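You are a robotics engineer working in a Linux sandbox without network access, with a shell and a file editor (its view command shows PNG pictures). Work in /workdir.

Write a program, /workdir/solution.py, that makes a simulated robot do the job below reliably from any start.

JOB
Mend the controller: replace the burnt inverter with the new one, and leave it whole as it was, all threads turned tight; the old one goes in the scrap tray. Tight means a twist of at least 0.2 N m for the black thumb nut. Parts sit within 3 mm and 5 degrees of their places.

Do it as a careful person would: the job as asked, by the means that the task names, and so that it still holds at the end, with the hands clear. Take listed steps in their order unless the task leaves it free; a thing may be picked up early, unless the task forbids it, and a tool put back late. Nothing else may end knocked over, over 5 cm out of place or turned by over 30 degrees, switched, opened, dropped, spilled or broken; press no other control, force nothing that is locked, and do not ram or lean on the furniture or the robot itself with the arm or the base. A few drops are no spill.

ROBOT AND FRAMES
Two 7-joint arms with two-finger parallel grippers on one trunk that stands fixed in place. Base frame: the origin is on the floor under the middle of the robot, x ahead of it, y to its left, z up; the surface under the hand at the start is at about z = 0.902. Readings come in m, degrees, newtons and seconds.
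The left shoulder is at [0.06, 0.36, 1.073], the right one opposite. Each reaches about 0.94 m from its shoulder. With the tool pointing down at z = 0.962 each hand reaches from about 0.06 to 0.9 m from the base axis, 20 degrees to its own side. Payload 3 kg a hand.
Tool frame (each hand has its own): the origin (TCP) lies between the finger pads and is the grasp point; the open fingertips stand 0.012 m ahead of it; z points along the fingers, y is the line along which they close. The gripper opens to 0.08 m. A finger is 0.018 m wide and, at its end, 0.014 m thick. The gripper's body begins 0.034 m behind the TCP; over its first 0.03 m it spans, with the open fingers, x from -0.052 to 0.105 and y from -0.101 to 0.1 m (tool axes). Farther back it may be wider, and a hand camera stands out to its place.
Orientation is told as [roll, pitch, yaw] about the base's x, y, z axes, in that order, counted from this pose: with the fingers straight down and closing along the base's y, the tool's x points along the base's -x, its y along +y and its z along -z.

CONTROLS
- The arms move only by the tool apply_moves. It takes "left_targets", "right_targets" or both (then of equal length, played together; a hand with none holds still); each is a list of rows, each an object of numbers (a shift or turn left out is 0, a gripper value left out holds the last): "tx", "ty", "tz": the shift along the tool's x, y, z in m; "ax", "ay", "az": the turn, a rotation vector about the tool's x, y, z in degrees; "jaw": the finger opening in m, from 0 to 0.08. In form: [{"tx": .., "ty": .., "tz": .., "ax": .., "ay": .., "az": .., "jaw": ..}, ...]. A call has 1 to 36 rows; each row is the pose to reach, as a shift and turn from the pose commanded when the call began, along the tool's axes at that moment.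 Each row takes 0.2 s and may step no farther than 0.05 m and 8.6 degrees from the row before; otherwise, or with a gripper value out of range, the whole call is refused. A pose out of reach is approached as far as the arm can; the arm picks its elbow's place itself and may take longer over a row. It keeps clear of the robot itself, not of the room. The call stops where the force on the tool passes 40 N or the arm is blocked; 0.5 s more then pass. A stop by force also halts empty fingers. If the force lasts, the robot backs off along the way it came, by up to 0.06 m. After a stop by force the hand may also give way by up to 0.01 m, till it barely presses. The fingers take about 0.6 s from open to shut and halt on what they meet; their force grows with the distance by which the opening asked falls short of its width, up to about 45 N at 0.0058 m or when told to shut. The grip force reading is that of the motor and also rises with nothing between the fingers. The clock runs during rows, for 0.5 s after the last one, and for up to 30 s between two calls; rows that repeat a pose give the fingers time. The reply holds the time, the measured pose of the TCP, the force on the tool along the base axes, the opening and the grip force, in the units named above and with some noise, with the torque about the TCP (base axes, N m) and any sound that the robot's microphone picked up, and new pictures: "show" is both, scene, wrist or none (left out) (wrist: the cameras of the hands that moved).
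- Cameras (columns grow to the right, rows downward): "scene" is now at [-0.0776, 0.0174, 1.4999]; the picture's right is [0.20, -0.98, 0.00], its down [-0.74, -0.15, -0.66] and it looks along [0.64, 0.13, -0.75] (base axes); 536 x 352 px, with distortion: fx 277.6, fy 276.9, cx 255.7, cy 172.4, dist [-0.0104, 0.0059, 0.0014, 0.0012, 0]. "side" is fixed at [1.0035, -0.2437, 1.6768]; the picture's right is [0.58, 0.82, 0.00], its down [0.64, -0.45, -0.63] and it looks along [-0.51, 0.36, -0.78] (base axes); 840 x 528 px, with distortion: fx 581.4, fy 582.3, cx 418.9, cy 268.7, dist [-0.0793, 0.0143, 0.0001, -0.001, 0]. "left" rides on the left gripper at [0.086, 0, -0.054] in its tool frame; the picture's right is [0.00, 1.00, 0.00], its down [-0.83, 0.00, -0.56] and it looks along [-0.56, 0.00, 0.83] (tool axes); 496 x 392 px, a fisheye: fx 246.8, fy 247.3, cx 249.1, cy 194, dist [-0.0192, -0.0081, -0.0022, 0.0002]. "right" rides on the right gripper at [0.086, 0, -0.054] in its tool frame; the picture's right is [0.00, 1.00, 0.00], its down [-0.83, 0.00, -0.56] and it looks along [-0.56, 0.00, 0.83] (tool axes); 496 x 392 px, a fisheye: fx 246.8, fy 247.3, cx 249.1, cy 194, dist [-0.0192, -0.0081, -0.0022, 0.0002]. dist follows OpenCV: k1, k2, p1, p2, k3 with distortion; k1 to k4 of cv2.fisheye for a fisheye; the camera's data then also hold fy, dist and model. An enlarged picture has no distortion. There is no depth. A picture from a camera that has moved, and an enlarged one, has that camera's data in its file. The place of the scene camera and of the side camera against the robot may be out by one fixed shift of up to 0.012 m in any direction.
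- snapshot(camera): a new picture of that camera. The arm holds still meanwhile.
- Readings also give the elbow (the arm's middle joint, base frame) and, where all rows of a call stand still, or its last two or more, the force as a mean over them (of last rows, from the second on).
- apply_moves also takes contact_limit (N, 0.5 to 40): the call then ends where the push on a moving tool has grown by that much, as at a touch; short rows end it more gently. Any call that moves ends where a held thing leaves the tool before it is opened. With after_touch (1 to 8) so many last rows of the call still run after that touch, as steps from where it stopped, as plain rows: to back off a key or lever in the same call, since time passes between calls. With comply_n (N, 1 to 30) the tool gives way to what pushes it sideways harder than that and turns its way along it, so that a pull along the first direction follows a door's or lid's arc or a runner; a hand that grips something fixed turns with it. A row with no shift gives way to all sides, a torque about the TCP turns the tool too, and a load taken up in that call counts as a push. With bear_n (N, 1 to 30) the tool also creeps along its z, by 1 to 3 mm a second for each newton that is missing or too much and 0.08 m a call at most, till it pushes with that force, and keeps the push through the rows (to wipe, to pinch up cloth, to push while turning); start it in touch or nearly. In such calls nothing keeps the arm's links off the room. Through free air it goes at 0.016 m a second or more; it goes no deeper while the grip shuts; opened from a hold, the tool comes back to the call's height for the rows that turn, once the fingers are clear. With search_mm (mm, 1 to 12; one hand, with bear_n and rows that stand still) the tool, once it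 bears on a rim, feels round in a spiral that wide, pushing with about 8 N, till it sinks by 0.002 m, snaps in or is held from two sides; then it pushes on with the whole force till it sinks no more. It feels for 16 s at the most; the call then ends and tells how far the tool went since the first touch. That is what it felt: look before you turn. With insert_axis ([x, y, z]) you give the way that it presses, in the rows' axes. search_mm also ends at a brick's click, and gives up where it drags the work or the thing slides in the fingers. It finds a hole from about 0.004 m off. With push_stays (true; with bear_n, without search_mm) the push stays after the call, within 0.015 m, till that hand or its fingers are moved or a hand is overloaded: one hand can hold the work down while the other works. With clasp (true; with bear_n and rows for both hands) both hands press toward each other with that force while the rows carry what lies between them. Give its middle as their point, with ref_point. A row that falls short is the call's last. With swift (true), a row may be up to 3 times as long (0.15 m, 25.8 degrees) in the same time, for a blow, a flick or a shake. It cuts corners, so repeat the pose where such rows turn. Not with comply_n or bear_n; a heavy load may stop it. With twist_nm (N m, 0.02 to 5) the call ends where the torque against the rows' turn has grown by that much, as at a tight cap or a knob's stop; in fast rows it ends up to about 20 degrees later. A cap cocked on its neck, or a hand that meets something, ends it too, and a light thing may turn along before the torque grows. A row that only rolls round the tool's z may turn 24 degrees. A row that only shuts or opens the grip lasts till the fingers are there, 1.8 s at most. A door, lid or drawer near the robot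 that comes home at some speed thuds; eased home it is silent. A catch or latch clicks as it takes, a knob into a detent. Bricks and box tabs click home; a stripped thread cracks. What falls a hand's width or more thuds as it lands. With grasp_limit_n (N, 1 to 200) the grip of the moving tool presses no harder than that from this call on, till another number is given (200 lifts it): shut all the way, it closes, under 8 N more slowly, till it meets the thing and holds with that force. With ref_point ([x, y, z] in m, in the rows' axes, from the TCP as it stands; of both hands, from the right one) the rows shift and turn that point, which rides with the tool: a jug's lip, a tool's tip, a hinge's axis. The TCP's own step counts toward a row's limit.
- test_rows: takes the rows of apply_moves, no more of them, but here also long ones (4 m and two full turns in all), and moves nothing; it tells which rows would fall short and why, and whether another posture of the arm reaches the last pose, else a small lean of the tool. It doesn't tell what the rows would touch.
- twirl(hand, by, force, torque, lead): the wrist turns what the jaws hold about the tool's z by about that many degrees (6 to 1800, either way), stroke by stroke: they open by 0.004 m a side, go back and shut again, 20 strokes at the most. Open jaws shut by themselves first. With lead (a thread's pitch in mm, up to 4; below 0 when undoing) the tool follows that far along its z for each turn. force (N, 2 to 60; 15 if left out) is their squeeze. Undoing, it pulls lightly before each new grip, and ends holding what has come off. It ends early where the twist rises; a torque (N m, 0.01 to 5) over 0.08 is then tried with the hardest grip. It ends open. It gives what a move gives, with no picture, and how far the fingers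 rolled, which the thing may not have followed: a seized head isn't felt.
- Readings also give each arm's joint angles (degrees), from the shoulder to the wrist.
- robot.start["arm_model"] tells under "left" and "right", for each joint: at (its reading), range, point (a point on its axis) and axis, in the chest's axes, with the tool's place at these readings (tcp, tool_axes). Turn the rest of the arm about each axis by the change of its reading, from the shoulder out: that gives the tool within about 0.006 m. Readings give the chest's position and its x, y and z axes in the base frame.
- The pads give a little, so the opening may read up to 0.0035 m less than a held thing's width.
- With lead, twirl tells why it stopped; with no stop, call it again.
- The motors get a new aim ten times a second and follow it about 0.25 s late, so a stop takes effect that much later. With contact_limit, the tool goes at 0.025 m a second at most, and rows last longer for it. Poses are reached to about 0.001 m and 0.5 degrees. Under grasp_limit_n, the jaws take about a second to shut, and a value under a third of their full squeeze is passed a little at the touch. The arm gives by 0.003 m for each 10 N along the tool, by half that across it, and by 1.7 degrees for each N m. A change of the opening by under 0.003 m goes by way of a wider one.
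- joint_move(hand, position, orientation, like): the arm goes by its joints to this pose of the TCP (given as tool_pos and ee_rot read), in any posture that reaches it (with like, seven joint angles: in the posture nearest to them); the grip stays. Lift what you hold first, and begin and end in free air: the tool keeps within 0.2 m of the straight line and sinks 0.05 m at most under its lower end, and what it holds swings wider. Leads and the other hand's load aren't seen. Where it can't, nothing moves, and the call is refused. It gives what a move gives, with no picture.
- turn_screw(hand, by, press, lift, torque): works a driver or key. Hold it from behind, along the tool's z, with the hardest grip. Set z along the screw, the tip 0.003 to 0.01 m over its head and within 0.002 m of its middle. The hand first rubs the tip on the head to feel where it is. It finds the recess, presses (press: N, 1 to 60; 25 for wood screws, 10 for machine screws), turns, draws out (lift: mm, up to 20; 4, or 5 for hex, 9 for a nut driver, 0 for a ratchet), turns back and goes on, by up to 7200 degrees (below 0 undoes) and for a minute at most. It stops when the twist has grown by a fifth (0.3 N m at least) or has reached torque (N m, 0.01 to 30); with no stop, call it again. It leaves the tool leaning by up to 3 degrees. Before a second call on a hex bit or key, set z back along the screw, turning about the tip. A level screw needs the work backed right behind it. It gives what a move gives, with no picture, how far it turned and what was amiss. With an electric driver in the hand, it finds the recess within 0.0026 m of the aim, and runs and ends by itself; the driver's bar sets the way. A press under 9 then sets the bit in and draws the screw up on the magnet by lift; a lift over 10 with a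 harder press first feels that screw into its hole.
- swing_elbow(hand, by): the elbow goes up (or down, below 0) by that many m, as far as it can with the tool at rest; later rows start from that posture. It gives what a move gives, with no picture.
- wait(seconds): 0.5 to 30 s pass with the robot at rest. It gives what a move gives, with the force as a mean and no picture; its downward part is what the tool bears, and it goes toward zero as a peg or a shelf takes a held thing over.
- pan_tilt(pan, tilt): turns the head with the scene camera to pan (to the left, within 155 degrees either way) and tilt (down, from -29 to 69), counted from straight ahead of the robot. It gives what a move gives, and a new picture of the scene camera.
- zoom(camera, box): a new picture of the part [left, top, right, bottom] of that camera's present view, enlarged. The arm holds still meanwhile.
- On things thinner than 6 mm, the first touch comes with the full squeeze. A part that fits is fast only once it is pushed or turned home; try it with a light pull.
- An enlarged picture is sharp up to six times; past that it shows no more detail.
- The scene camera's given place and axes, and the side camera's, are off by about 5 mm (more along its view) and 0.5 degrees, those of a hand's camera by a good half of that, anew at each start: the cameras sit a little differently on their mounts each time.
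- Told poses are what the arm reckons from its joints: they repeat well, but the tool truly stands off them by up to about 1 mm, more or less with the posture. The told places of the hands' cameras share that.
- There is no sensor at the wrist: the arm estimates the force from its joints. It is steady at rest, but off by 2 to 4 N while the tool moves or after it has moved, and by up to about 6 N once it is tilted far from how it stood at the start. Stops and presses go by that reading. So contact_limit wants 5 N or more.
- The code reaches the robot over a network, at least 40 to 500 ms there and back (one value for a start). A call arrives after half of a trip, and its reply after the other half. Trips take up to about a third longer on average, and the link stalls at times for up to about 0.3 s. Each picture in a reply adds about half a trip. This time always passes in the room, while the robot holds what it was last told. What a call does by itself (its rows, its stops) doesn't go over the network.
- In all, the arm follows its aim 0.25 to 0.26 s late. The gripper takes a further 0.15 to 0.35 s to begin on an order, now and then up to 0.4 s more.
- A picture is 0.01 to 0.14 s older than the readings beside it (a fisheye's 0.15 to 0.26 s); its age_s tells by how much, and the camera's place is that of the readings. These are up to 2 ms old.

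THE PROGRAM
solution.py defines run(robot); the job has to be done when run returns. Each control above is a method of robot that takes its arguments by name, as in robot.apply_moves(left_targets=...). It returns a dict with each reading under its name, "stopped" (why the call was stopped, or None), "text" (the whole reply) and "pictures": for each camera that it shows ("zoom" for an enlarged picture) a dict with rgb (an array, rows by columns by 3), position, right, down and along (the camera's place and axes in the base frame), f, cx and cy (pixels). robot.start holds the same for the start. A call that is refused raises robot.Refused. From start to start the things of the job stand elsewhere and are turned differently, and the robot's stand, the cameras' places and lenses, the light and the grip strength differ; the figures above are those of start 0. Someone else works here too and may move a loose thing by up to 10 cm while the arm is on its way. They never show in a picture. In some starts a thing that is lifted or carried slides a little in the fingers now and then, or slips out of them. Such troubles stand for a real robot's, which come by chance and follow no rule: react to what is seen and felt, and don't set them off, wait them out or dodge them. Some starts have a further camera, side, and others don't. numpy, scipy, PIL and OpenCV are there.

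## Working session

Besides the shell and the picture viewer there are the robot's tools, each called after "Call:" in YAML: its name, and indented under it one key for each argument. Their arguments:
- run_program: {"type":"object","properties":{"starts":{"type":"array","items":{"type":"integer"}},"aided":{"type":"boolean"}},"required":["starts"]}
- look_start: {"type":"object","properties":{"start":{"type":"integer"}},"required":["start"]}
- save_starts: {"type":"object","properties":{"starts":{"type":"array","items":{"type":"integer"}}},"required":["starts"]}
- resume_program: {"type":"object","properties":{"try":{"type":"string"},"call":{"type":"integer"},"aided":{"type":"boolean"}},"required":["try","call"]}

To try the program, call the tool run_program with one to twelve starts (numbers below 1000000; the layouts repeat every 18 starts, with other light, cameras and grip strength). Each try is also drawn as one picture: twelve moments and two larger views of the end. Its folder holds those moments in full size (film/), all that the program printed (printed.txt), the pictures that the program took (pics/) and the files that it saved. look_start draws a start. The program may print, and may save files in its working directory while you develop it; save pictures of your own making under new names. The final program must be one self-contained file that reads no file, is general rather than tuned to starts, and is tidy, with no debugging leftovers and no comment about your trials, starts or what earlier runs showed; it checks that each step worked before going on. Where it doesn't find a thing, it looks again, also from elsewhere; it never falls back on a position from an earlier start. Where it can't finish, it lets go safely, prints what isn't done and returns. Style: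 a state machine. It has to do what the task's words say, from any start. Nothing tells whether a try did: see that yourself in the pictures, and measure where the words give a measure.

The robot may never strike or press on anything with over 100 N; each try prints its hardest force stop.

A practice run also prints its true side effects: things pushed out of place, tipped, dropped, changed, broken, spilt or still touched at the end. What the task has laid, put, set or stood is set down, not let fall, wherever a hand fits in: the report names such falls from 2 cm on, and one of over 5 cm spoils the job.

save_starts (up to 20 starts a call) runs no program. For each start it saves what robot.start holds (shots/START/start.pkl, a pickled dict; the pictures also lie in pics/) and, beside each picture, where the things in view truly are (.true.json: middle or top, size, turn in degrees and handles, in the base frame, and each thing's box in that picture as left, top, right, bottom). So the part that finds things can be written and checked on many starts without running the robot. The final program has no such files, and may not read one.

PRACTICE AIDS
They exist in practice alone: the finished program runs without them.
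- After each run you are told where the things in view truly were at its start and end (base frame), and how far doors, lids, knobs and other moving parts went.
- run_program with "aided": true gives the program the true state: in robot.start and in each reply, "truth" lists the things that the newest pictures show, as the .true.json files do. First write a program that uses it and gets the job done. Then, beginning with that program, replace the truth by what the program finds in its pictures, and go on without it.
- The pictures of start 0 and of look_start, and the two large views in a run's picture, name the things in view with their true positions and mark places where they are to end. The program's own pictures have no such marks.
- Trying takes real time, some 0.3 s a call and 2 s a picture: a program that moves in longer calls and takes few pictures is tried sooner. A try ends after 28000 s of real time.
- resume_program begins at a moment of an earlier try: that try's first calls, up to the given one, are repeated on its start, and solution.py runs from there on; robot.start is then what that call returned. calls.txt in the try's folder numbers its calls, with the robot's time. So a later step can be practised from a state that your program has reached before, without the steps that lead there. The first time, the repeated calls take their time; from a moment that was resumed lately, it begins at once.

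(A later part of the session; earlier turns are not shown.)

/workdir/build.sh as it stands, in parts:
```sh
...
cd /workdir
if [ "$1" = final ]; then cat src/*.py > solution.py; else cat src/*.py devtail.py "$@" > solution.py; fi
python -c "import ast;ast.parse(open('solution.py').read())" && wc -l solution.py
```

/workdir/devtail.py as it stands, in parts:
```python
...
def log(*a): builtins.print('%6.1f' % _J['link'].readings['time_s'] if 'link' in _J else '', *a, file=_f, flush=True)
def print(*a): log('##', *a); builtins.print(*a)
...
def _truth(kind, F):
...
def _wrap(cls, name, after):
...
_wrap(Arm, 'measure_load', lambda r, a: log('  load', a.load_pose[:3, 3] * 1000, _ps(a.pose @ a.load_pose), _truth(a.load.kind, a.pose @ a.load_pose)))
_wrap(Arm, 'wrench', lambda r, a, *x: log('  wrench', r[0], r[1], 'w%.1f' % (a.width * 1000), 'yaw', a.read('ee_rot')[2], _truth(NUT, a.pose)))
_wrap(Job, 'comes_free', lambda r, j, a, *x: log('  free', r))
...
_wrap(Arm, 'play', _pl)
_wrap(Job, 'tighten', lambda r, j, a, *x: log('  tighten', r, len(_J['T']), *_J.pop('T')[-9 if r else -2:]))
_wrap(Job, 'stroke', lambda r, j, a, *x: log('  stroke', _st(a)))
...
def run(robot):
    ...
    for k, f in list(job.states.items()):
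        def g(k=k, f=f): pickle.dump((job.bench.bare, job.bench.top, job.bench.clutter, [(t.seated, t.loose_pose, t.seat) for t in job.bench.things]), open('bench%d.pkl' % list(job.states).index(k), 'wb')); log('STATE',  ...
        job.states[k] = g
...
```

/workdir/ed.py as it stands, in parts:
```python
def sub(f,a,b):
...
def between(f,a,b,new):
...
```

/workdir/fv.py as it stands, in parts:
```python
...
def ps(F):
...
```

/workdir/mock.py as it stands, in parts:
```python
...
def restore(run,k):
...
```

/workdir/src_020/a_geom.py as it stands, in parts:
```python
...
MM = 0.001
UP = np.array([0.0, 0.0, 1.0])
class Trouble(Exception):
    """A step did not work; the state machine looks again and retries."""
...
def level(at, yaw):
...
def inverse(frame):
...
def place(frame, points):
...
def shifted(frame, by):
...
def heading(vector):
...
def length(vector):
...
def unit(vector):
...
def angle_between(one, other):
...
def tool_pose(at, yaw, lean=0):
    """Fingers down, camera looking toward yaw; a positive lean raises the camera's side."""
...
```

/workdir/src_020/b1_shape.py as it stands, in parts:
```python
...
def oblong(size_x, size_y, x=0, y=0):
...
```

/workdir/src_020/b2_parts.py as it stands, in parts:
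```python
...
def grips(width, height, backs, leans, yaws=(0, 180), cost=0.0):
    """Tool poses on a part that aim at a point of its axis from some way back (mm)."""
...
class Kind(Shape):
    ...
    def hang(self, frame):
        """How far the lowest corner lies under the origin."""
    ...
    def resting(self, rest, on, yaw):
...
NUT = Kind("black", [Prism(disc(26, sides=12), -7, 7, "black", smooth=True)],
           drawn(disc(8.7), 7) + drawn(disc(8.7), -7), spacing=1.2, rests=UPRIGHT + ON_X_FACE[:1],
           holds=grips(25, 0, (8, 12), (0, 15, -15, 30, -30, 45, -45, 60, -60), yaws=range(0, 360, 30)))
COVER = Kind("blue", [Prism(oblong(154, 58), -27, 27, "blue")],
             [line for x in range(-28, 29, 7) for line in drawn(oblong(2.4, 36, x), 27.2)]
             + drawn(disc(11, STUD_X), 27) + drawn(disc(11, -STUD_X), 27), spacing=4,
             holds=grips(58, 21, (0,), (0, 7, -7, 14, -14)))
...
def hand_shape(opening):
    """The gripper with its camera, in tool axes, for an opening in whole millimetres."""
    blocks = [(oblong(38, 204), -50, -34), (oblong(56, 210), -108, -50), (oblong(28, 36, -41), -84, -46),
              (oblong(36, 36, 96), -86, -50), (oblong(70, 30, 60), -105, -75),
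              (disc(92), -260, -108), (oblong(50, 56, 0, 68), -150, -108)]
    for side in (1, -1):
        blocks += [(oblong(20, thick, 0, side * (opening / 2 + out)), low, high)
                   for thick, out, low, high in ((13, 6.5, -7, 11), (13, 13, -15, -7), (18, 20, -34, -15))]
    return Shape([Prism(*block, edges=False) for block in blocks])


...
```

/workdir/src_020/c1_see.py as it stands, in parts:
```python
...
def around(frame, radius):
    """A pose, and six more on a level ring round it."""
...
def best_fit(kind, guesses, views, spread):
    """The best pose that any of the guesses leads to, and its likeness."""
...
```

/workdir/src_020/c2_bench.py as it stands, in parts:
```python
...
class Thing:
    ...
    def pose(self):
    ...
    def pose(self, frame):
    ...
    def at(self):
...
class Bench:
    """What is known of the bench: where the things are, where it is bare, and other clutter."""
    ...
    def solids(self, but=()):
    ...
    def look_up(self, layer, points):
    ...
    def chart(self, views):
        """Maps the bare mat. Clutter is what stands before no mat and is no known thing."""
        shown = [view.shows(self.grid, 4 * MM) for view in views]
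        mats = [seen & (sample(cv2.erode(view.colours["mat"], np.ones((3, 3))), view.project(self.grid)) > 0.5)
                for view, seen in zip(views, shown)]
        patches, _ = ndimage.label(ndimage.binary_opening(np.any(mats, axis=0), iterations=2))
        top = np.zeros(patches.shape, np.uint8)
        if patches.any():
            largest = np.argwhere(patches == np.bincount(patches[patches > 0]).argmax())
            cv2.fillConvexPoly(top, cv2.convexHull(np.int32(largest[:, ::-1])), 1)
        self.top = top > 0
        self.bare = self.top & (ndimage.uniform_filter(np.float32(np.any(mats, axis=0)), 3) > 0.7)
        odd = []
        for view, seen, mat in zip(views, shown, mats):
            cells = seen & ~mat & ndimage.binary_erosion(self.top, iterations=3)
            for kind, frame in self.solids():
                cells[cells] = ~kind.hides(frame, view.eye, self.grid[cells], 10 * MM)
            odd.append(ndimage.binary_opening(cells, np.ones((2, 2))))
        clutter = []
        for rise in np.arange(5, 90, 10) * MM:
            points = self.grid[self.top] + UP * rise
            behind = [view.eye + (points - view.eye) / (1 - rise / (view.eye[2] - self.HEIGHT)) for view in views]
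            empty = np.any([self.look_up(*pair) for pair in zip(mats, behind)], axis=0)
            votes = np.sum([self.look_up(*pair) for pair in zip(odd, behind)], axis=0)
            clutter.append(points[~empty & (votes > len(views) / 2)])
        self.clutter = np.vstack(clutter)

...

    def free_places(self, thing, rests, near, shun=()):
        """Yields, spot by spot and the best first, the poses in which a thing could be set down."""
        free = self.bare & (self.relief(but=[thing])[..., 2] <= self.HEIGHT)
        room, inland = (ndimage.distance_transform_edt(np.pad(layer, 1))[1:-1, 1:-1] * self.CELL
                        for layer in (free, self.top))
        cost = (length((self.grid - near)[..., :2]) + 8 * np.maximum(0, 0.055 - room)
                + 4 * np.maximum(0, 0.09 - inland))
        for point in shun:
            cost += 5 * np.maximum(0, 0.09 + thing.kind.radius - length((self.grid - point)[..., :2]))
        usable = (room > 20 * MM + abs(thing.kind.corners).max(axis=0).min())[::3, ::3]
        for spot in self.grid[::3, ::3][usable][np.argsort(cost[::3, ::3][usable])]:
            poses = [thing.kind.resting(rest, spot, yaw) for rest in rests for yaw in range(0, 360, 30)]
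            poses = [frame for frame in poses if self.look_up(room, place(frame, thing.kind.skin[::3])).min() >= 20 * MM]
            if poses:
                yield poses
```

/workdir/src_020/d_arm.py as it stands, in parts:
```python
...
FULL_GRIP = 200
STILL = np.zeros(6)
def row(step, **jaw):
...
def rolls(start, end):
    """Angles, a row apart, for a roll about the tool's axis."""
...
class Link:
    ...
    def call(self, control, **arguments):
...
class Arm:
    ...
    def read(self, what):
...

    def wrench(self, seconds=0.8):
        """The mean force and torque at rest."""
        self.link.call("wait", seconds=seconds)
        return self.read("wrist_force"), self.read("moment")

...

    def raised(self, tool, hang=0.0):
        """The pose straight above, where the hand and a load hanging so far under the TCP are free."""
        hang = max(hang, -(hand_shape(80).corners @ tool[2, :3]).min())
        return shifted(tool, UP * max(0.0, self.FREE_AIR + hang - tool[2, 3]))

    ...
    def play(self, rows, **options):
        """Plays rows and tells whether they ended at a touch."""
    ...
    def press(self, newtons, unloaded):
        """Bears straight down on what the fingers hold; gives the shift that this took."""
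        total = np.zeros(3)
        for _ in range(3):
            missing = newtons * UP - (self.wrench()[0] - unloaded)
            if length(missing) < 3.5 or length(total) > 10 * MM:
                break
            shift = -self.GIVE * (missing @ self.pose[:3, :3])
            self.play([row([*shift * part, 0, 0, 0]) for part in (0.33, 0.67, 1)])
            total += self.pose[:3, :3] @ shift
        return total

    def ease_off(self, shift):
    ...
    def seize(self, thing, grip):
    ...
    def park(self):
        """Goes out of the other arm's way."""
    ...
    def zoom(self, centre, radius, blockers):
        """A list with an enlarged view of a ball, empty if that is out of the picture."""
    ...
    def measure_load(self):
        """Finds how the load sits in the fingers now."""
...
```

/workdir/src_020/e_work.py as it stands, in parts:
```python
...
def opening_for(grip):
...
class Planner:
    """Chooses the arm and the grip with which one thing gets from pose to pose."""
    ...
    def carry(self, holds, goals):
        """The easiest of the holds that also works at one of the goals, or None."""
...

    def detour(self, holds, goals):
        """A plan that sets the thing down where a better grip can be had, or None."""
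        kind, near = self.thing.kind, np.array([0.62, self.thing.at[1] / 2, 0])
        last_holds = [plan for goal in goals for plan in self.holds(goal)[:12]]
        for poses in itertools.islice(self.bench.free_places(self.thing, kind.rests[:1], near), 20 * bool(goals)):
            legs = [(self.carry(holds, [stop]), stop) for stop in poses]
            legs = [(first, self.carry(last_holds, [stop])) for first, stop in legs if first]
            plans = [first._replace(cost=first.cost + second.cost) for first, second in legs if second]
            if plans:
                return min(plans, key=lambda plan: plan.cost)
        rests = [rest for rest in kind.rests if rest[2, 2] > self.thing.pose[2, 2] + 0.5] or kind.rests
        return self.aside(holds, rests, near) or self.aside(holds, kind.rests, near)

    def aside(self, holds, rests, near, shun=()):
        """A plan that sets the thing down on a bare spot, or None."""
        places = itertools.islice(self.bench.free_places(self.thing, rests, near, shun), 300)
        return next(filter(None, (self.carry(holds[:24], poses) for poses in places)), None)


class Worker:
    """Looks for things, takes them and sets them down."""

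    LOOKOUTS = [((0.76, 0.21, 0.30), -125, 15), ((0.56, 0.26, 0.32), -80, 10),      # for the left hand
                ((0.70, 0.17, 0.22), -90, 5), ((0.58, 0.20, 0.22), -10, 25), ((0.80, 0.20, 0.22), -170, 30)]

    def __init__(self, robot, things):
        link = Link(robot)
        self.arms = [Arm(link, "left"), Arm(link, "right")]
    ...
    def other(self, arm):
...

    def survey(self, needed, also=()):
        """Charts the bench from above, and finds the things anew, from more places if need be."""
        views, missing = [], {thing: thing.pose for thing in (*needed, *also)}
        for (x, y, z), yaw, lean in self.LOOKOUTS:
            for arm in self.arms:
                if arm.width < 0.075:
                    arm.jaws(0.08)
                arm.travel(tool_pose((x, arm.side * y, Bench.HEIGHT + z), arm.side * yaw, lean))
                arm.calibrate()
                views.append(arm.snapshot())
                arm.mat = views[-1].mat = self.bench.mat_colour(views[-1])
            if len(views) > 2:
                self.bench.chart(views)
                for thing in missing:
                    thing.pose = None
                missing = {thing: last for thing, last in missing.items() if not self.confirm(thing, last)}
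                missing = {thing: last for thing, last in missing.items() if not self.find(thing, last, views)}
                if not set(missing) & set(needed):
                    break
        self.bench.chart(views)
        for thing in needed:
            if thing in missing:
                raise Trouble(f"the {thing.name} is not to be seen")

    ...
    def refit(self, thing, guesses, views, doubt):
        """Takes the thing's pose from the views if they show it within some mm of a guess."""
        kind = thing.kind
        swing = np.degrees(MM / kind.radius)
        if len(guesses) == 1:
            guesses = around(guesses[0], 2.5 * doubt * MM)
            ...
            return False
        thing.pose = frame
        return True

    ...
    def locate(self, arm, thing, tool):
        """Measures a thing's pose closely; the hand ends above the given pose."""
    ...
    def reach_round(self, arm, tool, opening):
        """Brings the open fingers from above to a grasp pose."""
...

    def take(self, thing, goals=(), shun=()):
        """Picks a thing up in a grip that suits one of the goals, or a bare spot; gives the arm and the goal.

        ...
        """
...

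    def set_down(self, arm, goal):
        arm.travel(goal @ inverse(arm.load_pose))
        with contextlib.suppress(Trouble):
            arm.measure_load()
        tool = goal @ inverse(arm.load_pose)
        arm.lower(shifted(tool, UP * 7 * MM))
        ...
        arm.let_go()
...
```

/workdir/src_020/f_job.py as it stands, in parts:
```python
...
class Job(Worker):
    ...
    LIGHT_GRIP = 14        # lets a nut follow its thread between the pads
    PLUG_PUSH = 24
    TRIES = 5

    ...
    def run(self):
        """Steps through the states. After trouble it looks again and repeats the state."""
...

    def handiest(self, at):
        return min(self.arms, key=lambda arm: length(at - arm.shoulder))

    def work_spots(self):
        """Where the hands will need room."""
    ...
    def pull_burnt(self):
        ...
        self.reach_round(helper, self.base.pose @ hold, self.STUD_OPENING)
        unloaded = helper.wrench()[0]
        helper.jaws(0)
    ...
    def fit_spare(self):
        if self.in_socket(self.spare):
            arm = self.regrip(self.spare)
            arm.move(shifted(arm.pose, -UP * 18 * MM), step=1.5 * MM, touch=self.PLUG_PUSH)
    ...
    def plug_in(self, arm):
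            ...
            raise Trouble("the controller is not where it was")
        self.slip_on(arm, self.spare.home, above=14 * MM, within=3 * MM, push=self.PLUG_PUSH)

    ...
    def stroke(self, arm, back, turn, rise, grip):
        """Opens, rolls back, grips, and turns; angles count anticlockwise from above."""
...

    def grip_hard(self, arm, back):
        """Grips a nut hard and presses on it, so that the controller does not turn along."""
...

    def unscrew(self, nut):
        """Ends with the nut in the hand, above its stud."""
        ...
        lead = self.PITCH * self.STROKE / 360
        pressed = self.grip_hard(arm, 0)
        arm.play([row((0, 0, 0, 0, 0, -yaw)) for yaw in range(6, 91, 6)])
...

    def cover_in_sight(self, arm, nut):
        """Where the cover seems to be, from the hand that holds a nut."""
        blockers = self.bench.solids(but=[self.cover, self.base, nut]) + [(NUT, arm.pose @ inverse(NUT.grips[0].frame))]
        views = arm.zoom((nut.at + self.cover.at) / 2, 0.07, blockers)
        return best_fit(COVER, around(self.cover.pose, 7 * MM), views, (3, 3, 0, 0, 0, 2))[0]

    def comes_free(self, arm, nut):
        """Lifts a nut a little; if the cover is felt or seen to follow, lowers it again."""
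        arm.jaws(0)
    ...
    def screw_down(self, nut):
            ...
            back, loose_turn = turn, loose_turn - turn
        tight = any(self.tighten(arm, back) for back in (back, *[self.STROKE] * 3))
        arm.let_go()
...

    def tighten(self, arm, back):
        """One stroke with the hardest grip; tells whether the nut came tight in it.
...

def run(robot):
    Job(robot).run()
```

View /workdir/v/m.png

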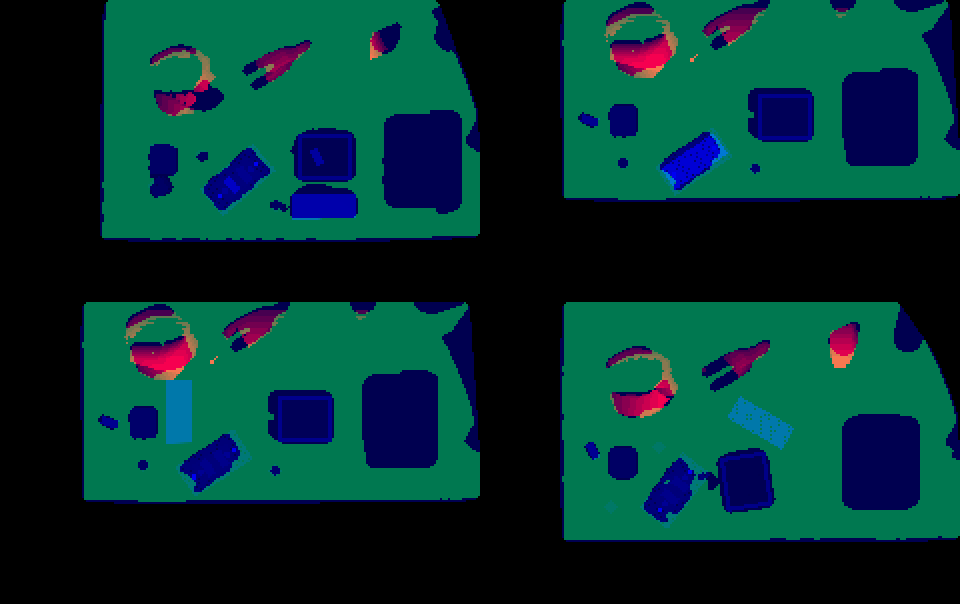

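```bash
cd /workdir && python - <<'E'
from ed import *
# chart: clutter by the views that see the place
sub('c2_bench.py','''            votes = np.sum([self.look_up(*pair) for pair in zip(odd, behind)], axis=0)
            clutter.append(points[~empty & (votes > len(views) / 2)])
''','''            votes, sights = (np.sum([self.look_up(*pair) for pair in zip(layers, behind)], axis=0)
                             for layers in (odd, shown))
            clutter.append(points[~empty & (votes > np.maximum(sights / 2, 1))])
''')
between('c2_bench.py','        usable = (room > 20','\n\n',"""        usable = (room > 15 * MM + abs(thing.kind.corners).max(axis=0).min())[::2, ::2]
        turns = [thing.kind.resting(rest, 0 * UP, yaw) for rest in rests for yaw in range(0, 360, 30)]
        outlines = np.array([place(turn, thing.kind.skin[::3]) for turn in turns])
        for margin in (22 * MM, 12 * MM):
            for spot in self.grid[::2, ::2][usable][np.argsort(cost[::2, ::2][usable])[:1500]]:
                gaps = self.look_up(room, outlines + spot).min(axis=1)
                if gaps.max() >= margin:
                    yield [shifted(turn, spot) for turn, gap in zip(turns, gaps) if gap >= margin]""")
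sub('c2_bench.py',"def free_places(self, thing, rests, near, shun=()):","def free_places(self, thing, rests, arms, near, shun=()):")
sub('c2_bench.py',"        usable = (room > 15 * MM + abs(thing.kind.corners).max(axis=0).min())[::2, ::2]\n","""        handy = np.any([length((self.grid - arm.shoulder)[..., :2]) < 0.8 for arm in arms], axis=0)
        usable = (handy & (room > 15 * MM + abs(thing.kind.corners).max(axis=0).min()))[::2, ::2]
""")
sub('c2_bench.py',"[:1500]]","]")
between('e_work.py','    def detour','class Worker','''    def detour(self, holds, goals):
        """A plan that sets the thing down where a better grip can be had, or None."""
        kind, near = self.thing.kind, np.array([0.62, self.thing.at[1] / 2, 0])
        last_holds = [plan for goal in goals[:4] for plan in self.holds(goal)[:12]]
        places = self.bench.free_places(self.thing, kind.rests[:1], {plan.arm for plan in holds}, near)
        for poses in itertools.islice(places, 0, 100 * bool(goals), 5):
            legs = [(self.carry(holds, [stop]), stop) for stop in poses]
            legs = [(first, self.carry(last_holds, [stop])) for first, stop in legs if first]
            plans = [first._replace(cost=first.cost + second.cost) for first, second in legs if second]
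            if plans:
                return min(plans, key=lambda plan: plan.cost)
        rests = [rest for rest in kind.rests if rest[2, 2] > self.thing.pose[2, 2] + 0.5] or kind.rests
        return self.aside(holds, rests, near) or self.aside(holds, kind.rests, near)

    def aside(self, holds, rests, near, shun=()):
        """A plan that sets the thing down on a bare spot, or None."""
        holds = [plan for plan in holds if any((rest @ plan.grip.frame)[2, 2] < -0.45 for rest in rests)][:24]
        places = self.bench.free_places(self.thing, rests, {plan.arm for plan in holds}, near, shun)
        return next(filter(None, (self.carry(holds, poses) for poses in places)), None) if holds else None


''')
between('e_work.py','    def take(self','    def set_down','''    def plan_take(self, thing, arms, goals, shun):
        """A plan for one of these arms, and whether it leads straight to a goal."""
        planner = Planner(self.bench, thing, itertools.product(self.arms, thing.kind.grips))
        holds = [plan for plan in planner.holds(thing.pose) if plan.arm in arms]
        plan = planner.carry(holds, goals) if goals else planner.aside(holds, thing.kind.rests[:1], thing.at, shun)
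        return (plan, True) if plan else (planner.detour(holds, goals) if holds else None, False)

    def take(self, thing, goals=(), shun=()):
        """Grips a thing in a way that suits one of the goals, or a bare spot; gives the arm and the goal.

        Where no grip suits both ends, the thing is set down and gripped anew on the way.
        """
        for _ in range(4):
            plan, _ = self.plan_take(thing, self.arms, goals, shun)
            arm = plan.arm if plan else self.handiest(thing.at)
            self.other(arm).park()
            self.locate(arm, thing, thing.pose @ plan.grip.frame if plan else arm.viewpoint(thing.at))
            plan, direct = self.plan_take(thing, [arm], goals, shun)
            if plan:
                self.reach_round(arm, thing.pose @ plan.grip.frame, opening_for(plan.grip))
                arm.seize(thing, plan.grip)
                if direct:
                    return arm, plan.goal
                self.set_down(arm, plan.goal)
        raise Trouble(f"the {thing.name} cannot be gripped as it must be")

''')
sub('f_job.py','''    def handiest(self, at):
        return min(self.arms, key=lambda arm: length(at - arm.shoulder))

''','')
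sub('e_work.py','''    def survey(''','''    def handiest(self, at):
        return min(self.arms, key=lambda arm: length(at - arm.shoulder))

    def survey(''')
sub('d_arm.py','''    def raised(self''','''    def viewpoint(self, at):
        """An easy pose from which the camera looks outward at a point."""
        way = (at - self.shoulder) * (1, 1, 0)
        return tool_pose(at - unit(way) * max(0.0, length(way) - 0.72), heading(way) - self.side * 150, 0)

    def raised(self''')
sub('e_work.py','''        thing.pose = frame
        return True''','''        thing.pose = shifted(frame, UP * max(0.0, Bench.HEIGHT - 1.5 * MM + kind.hang(frame) - frame[2, 3]))
        return True''')
# in-hand measure
sub('f_job.py','''            arm.measure_load()
            tool = goal @ pose(''','''            with contextlib.suppress(Trouble):      # down here a stud may be in the way
                arm.measure_load()
            tool = goal @ pose(''')
sub('b2_parts.py',"(oblong(36, 36, 96), -86, -50)","(oblong(44, 44, 96), -90, -46)")
sub('f_job.py',"within=3 * MM, push=self.PLUG_PUSH)","within=4.5 * MM, push=self.PLUG_PUSH)")
sub('f_job.py',"arm = self.regrip(self.spare)","arm, _ = self.take(self.spare, [self.spare.pose])")
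# force and twist
between('d_arm.py','    def wrench','    # reach','''    def force(self):
        """The mean force at rest."""
        self.link.call("wait", seconds=0.8)
        return self.read("wrist_force")

    def twist(self):
        """The mean torque about the vertical, at rest."""
        return np.mean([self.link.call("wait", seconds=0.5)[f"{self.name}_moment"][2] for _ in range(5)])

''')
sub('d_arm.py',"self.wrench()[0]","self.force()")
sub('f_job.py',"helper.wrench()[0]","helper.force()")
between('f_job.py','    def grip_hard','    def unscrew','''    def grip_hard(self, arm):
        """Grips a nut hard and presses on it, so that the controller does not turn along."""
        unloaded = arm.force()
        self.stroke(arm, 0, 0, 0, FULL_GRIP)
        return arm.press(20, unloaded)

''')
sub('f_job.py',"self.grip_hard(arm, 0)","self.grip_hard(arm)")
sub('f_job.py',"self.tighten(arm, back) for","self.tighten(arm, nut, back) for")
between('f_job.py','    def tighten','def run(robot)','''    def tighten(self, arm, nut, back):
        """One stroke in small steps with the hardest grip; tells whether the nut came tight in it."""
        arm.play([row(STILL, jaw=self.NUT_OPENING)] + [row((0, 0, 0, 0, 0, -yaw)) for yaw in rolls(0, back)])
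        untwisted = arm.twist()
        pressed = self.grip_hard(arm)
        cover, narrowest, step, tight = self.cover_in_sight(arm, nut), arm.width, self.STROKE / 36, False
        for count in range(36):
            arm.play([row((0, 0, self.PITCH * step / 360, 0, 0, step))])
            narrowest = min(narrowest, arm.width)
            slipping = arm.width > narrowest + 0.7 * MM      # the corners wedge the pads apart
            if slipping or arm.read("moment")[2] - untwisted > 0.2 or count % 6 == 5:
                dragging = angle_between(cover, self.cover_in_sight(arm, nut)) > 2.5
                tight = arm.twist() - untwisted > (self.TIGHT_ENOUGH if slipping or dragging else self.TIGHT)
                if tight or dragging:
                    break
        arm.ease_off(pressed)
        return tight


''')
sub('f_job.py',"    PLUG_PUSH = 24\n","    TIGHT, TIGHT_ENOUGH = 0.45, 0.32       # N m; well over what is asked, as the reading is coarse\n    PLUG_PUSH = 24\n")
between('f_job.py','    def cover_in_sight','    def comes_free','''    def cover_in_sight(self, arm, nut):
        """Where the cover seems to be, from the hand that holds a nut; it may have turned about that."""
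        blockers = self.bench.solids(but=[self.cover, self.base, nut]) + [(NUT, arm.pose @ inverse(NUT.grips[0].frame))]
        views = arm.zoom((nut.at + self.cover.at) / 2, 0.07, blockers)
        turned = [level(nut.at, yaw) @ shifted(self.cover.pose, -nut.at) for yaw in (-18, -12, -6, 6)]
        return best_fit(COVER, around(self.cover.pose, 7 * MM) + turned, views, (3, 3, 0, 0, 0, 3))[0]

''')
sub('devtail.py',"""_wrap(Arm, 'wrench', lambda r, a, *x: log('  wrench', r[0], r[1], 'w%.1f' % (a.width * 1000), 'yaw', a.read('ee_rot')[2], _truth(NUT, a.pose)))""","""_wrap(Arm, 'twist', lambda r, a: _J.setdefault('T', []).append('T%.2f' % r))""")
sub('devtail.py',"len(_J['T']), *_J.pop","len(_J['T']), _J['T'][0], *_J.pop")
sub('devtail.py',"open('bench%d.pkl' % list(job.states).index(k), 'wb')","open('bench%d.pkl' % list(job.states).index(k), 'ab')")
E
cat > t5.py <<'E'
from mock import *
import time
for s in (0,2,5,7,13,17):
    J=restore(f'020_start{s}',3); t=time.time(); p,d=J.plan_take(J.cover,J.arms,(),J.work_spots()); print(s,p.arm.name,ps(p.goal),d,'%.1f'%(time.time()-t),end=' | ')
    J=restore(f'020_start{s}',6); t=time.time(); p,d=J.plan_take(J.spare,J.arms,[J.spare.home],()); print(p and (p.arm.name,ps(p.goal),d,'%.1f'%p.cost),'%.1f'%(time.time()-t))
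E
python t5.py; ./build.sh
```

```text
0 right (830.0 -190.0 929.0 y60.0 t0.0) True 0.1 | ('left', '(598.1 30.5 947.6 y83.1 t0.0)', True, '1.4') 0.2
2 left (640.0 280.0 929.0 y180.0 t0.0) True 0.0 | ('right', '(740.0 30.0 923.0 y180.0 t0.0)', False, '6.9') 0.3
5 right (790.0 -110.0 929.0 y60.0 t0.0) True 0.0 | ('left', '(646.8 97.6 948.0 y142.1 t0.0)', True, '0.1') 0.2
7 right (640.0 -230.0 929.0 y90.0 t0.0) True 0.0 | ('right', '(755.3 -14.7 947.7 y86.5 t0.0)', True, '1.4') 0.3
13 left (820.0 150.0 929.0 y180.0 t0.0) True 0.0 | ('left', '(709.6 47.9 947.2 y123.7 t0.0)', True, '0.7') 0.1
17 right (590.0 -210.0 929.0 y90.0 t0.0) True 0.0 | ('left', '(580.0 130.0 910.0 y60.0 t90.0)', False, '3.6') 0.2
1649 solution.py
```

```bash
cd /workdir && ls && wc -l src/*.py devtail.py solution.py
```

```text
build.sh
cal0.py
cal1.py
cal2.py
cal3.py
cal4.py
cal5.py
col.py
dat.py
dev.py
devtail.py
ed.py
fv.py
lg.sh
lib0.py
mock.py
mont.py
pics
probe.py
refit.py
runs
shots
solution.py
src
src_020
start0
summ.py
t1.py
t2.py
t3.py
t4.py
t5.py
t_find.py
v
vis.py
   101 src/a_geom.py
    72 src/b1_shape.py
    91 src/b2_parts.py
   189 src/c1_see.py
   151 src/c2_bench.py
   307 src/d_arm.py
   221 src/e_work.py
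   446 src/f_job.py
    71 devtail.py
  1649 solution.py
  3298 total
```

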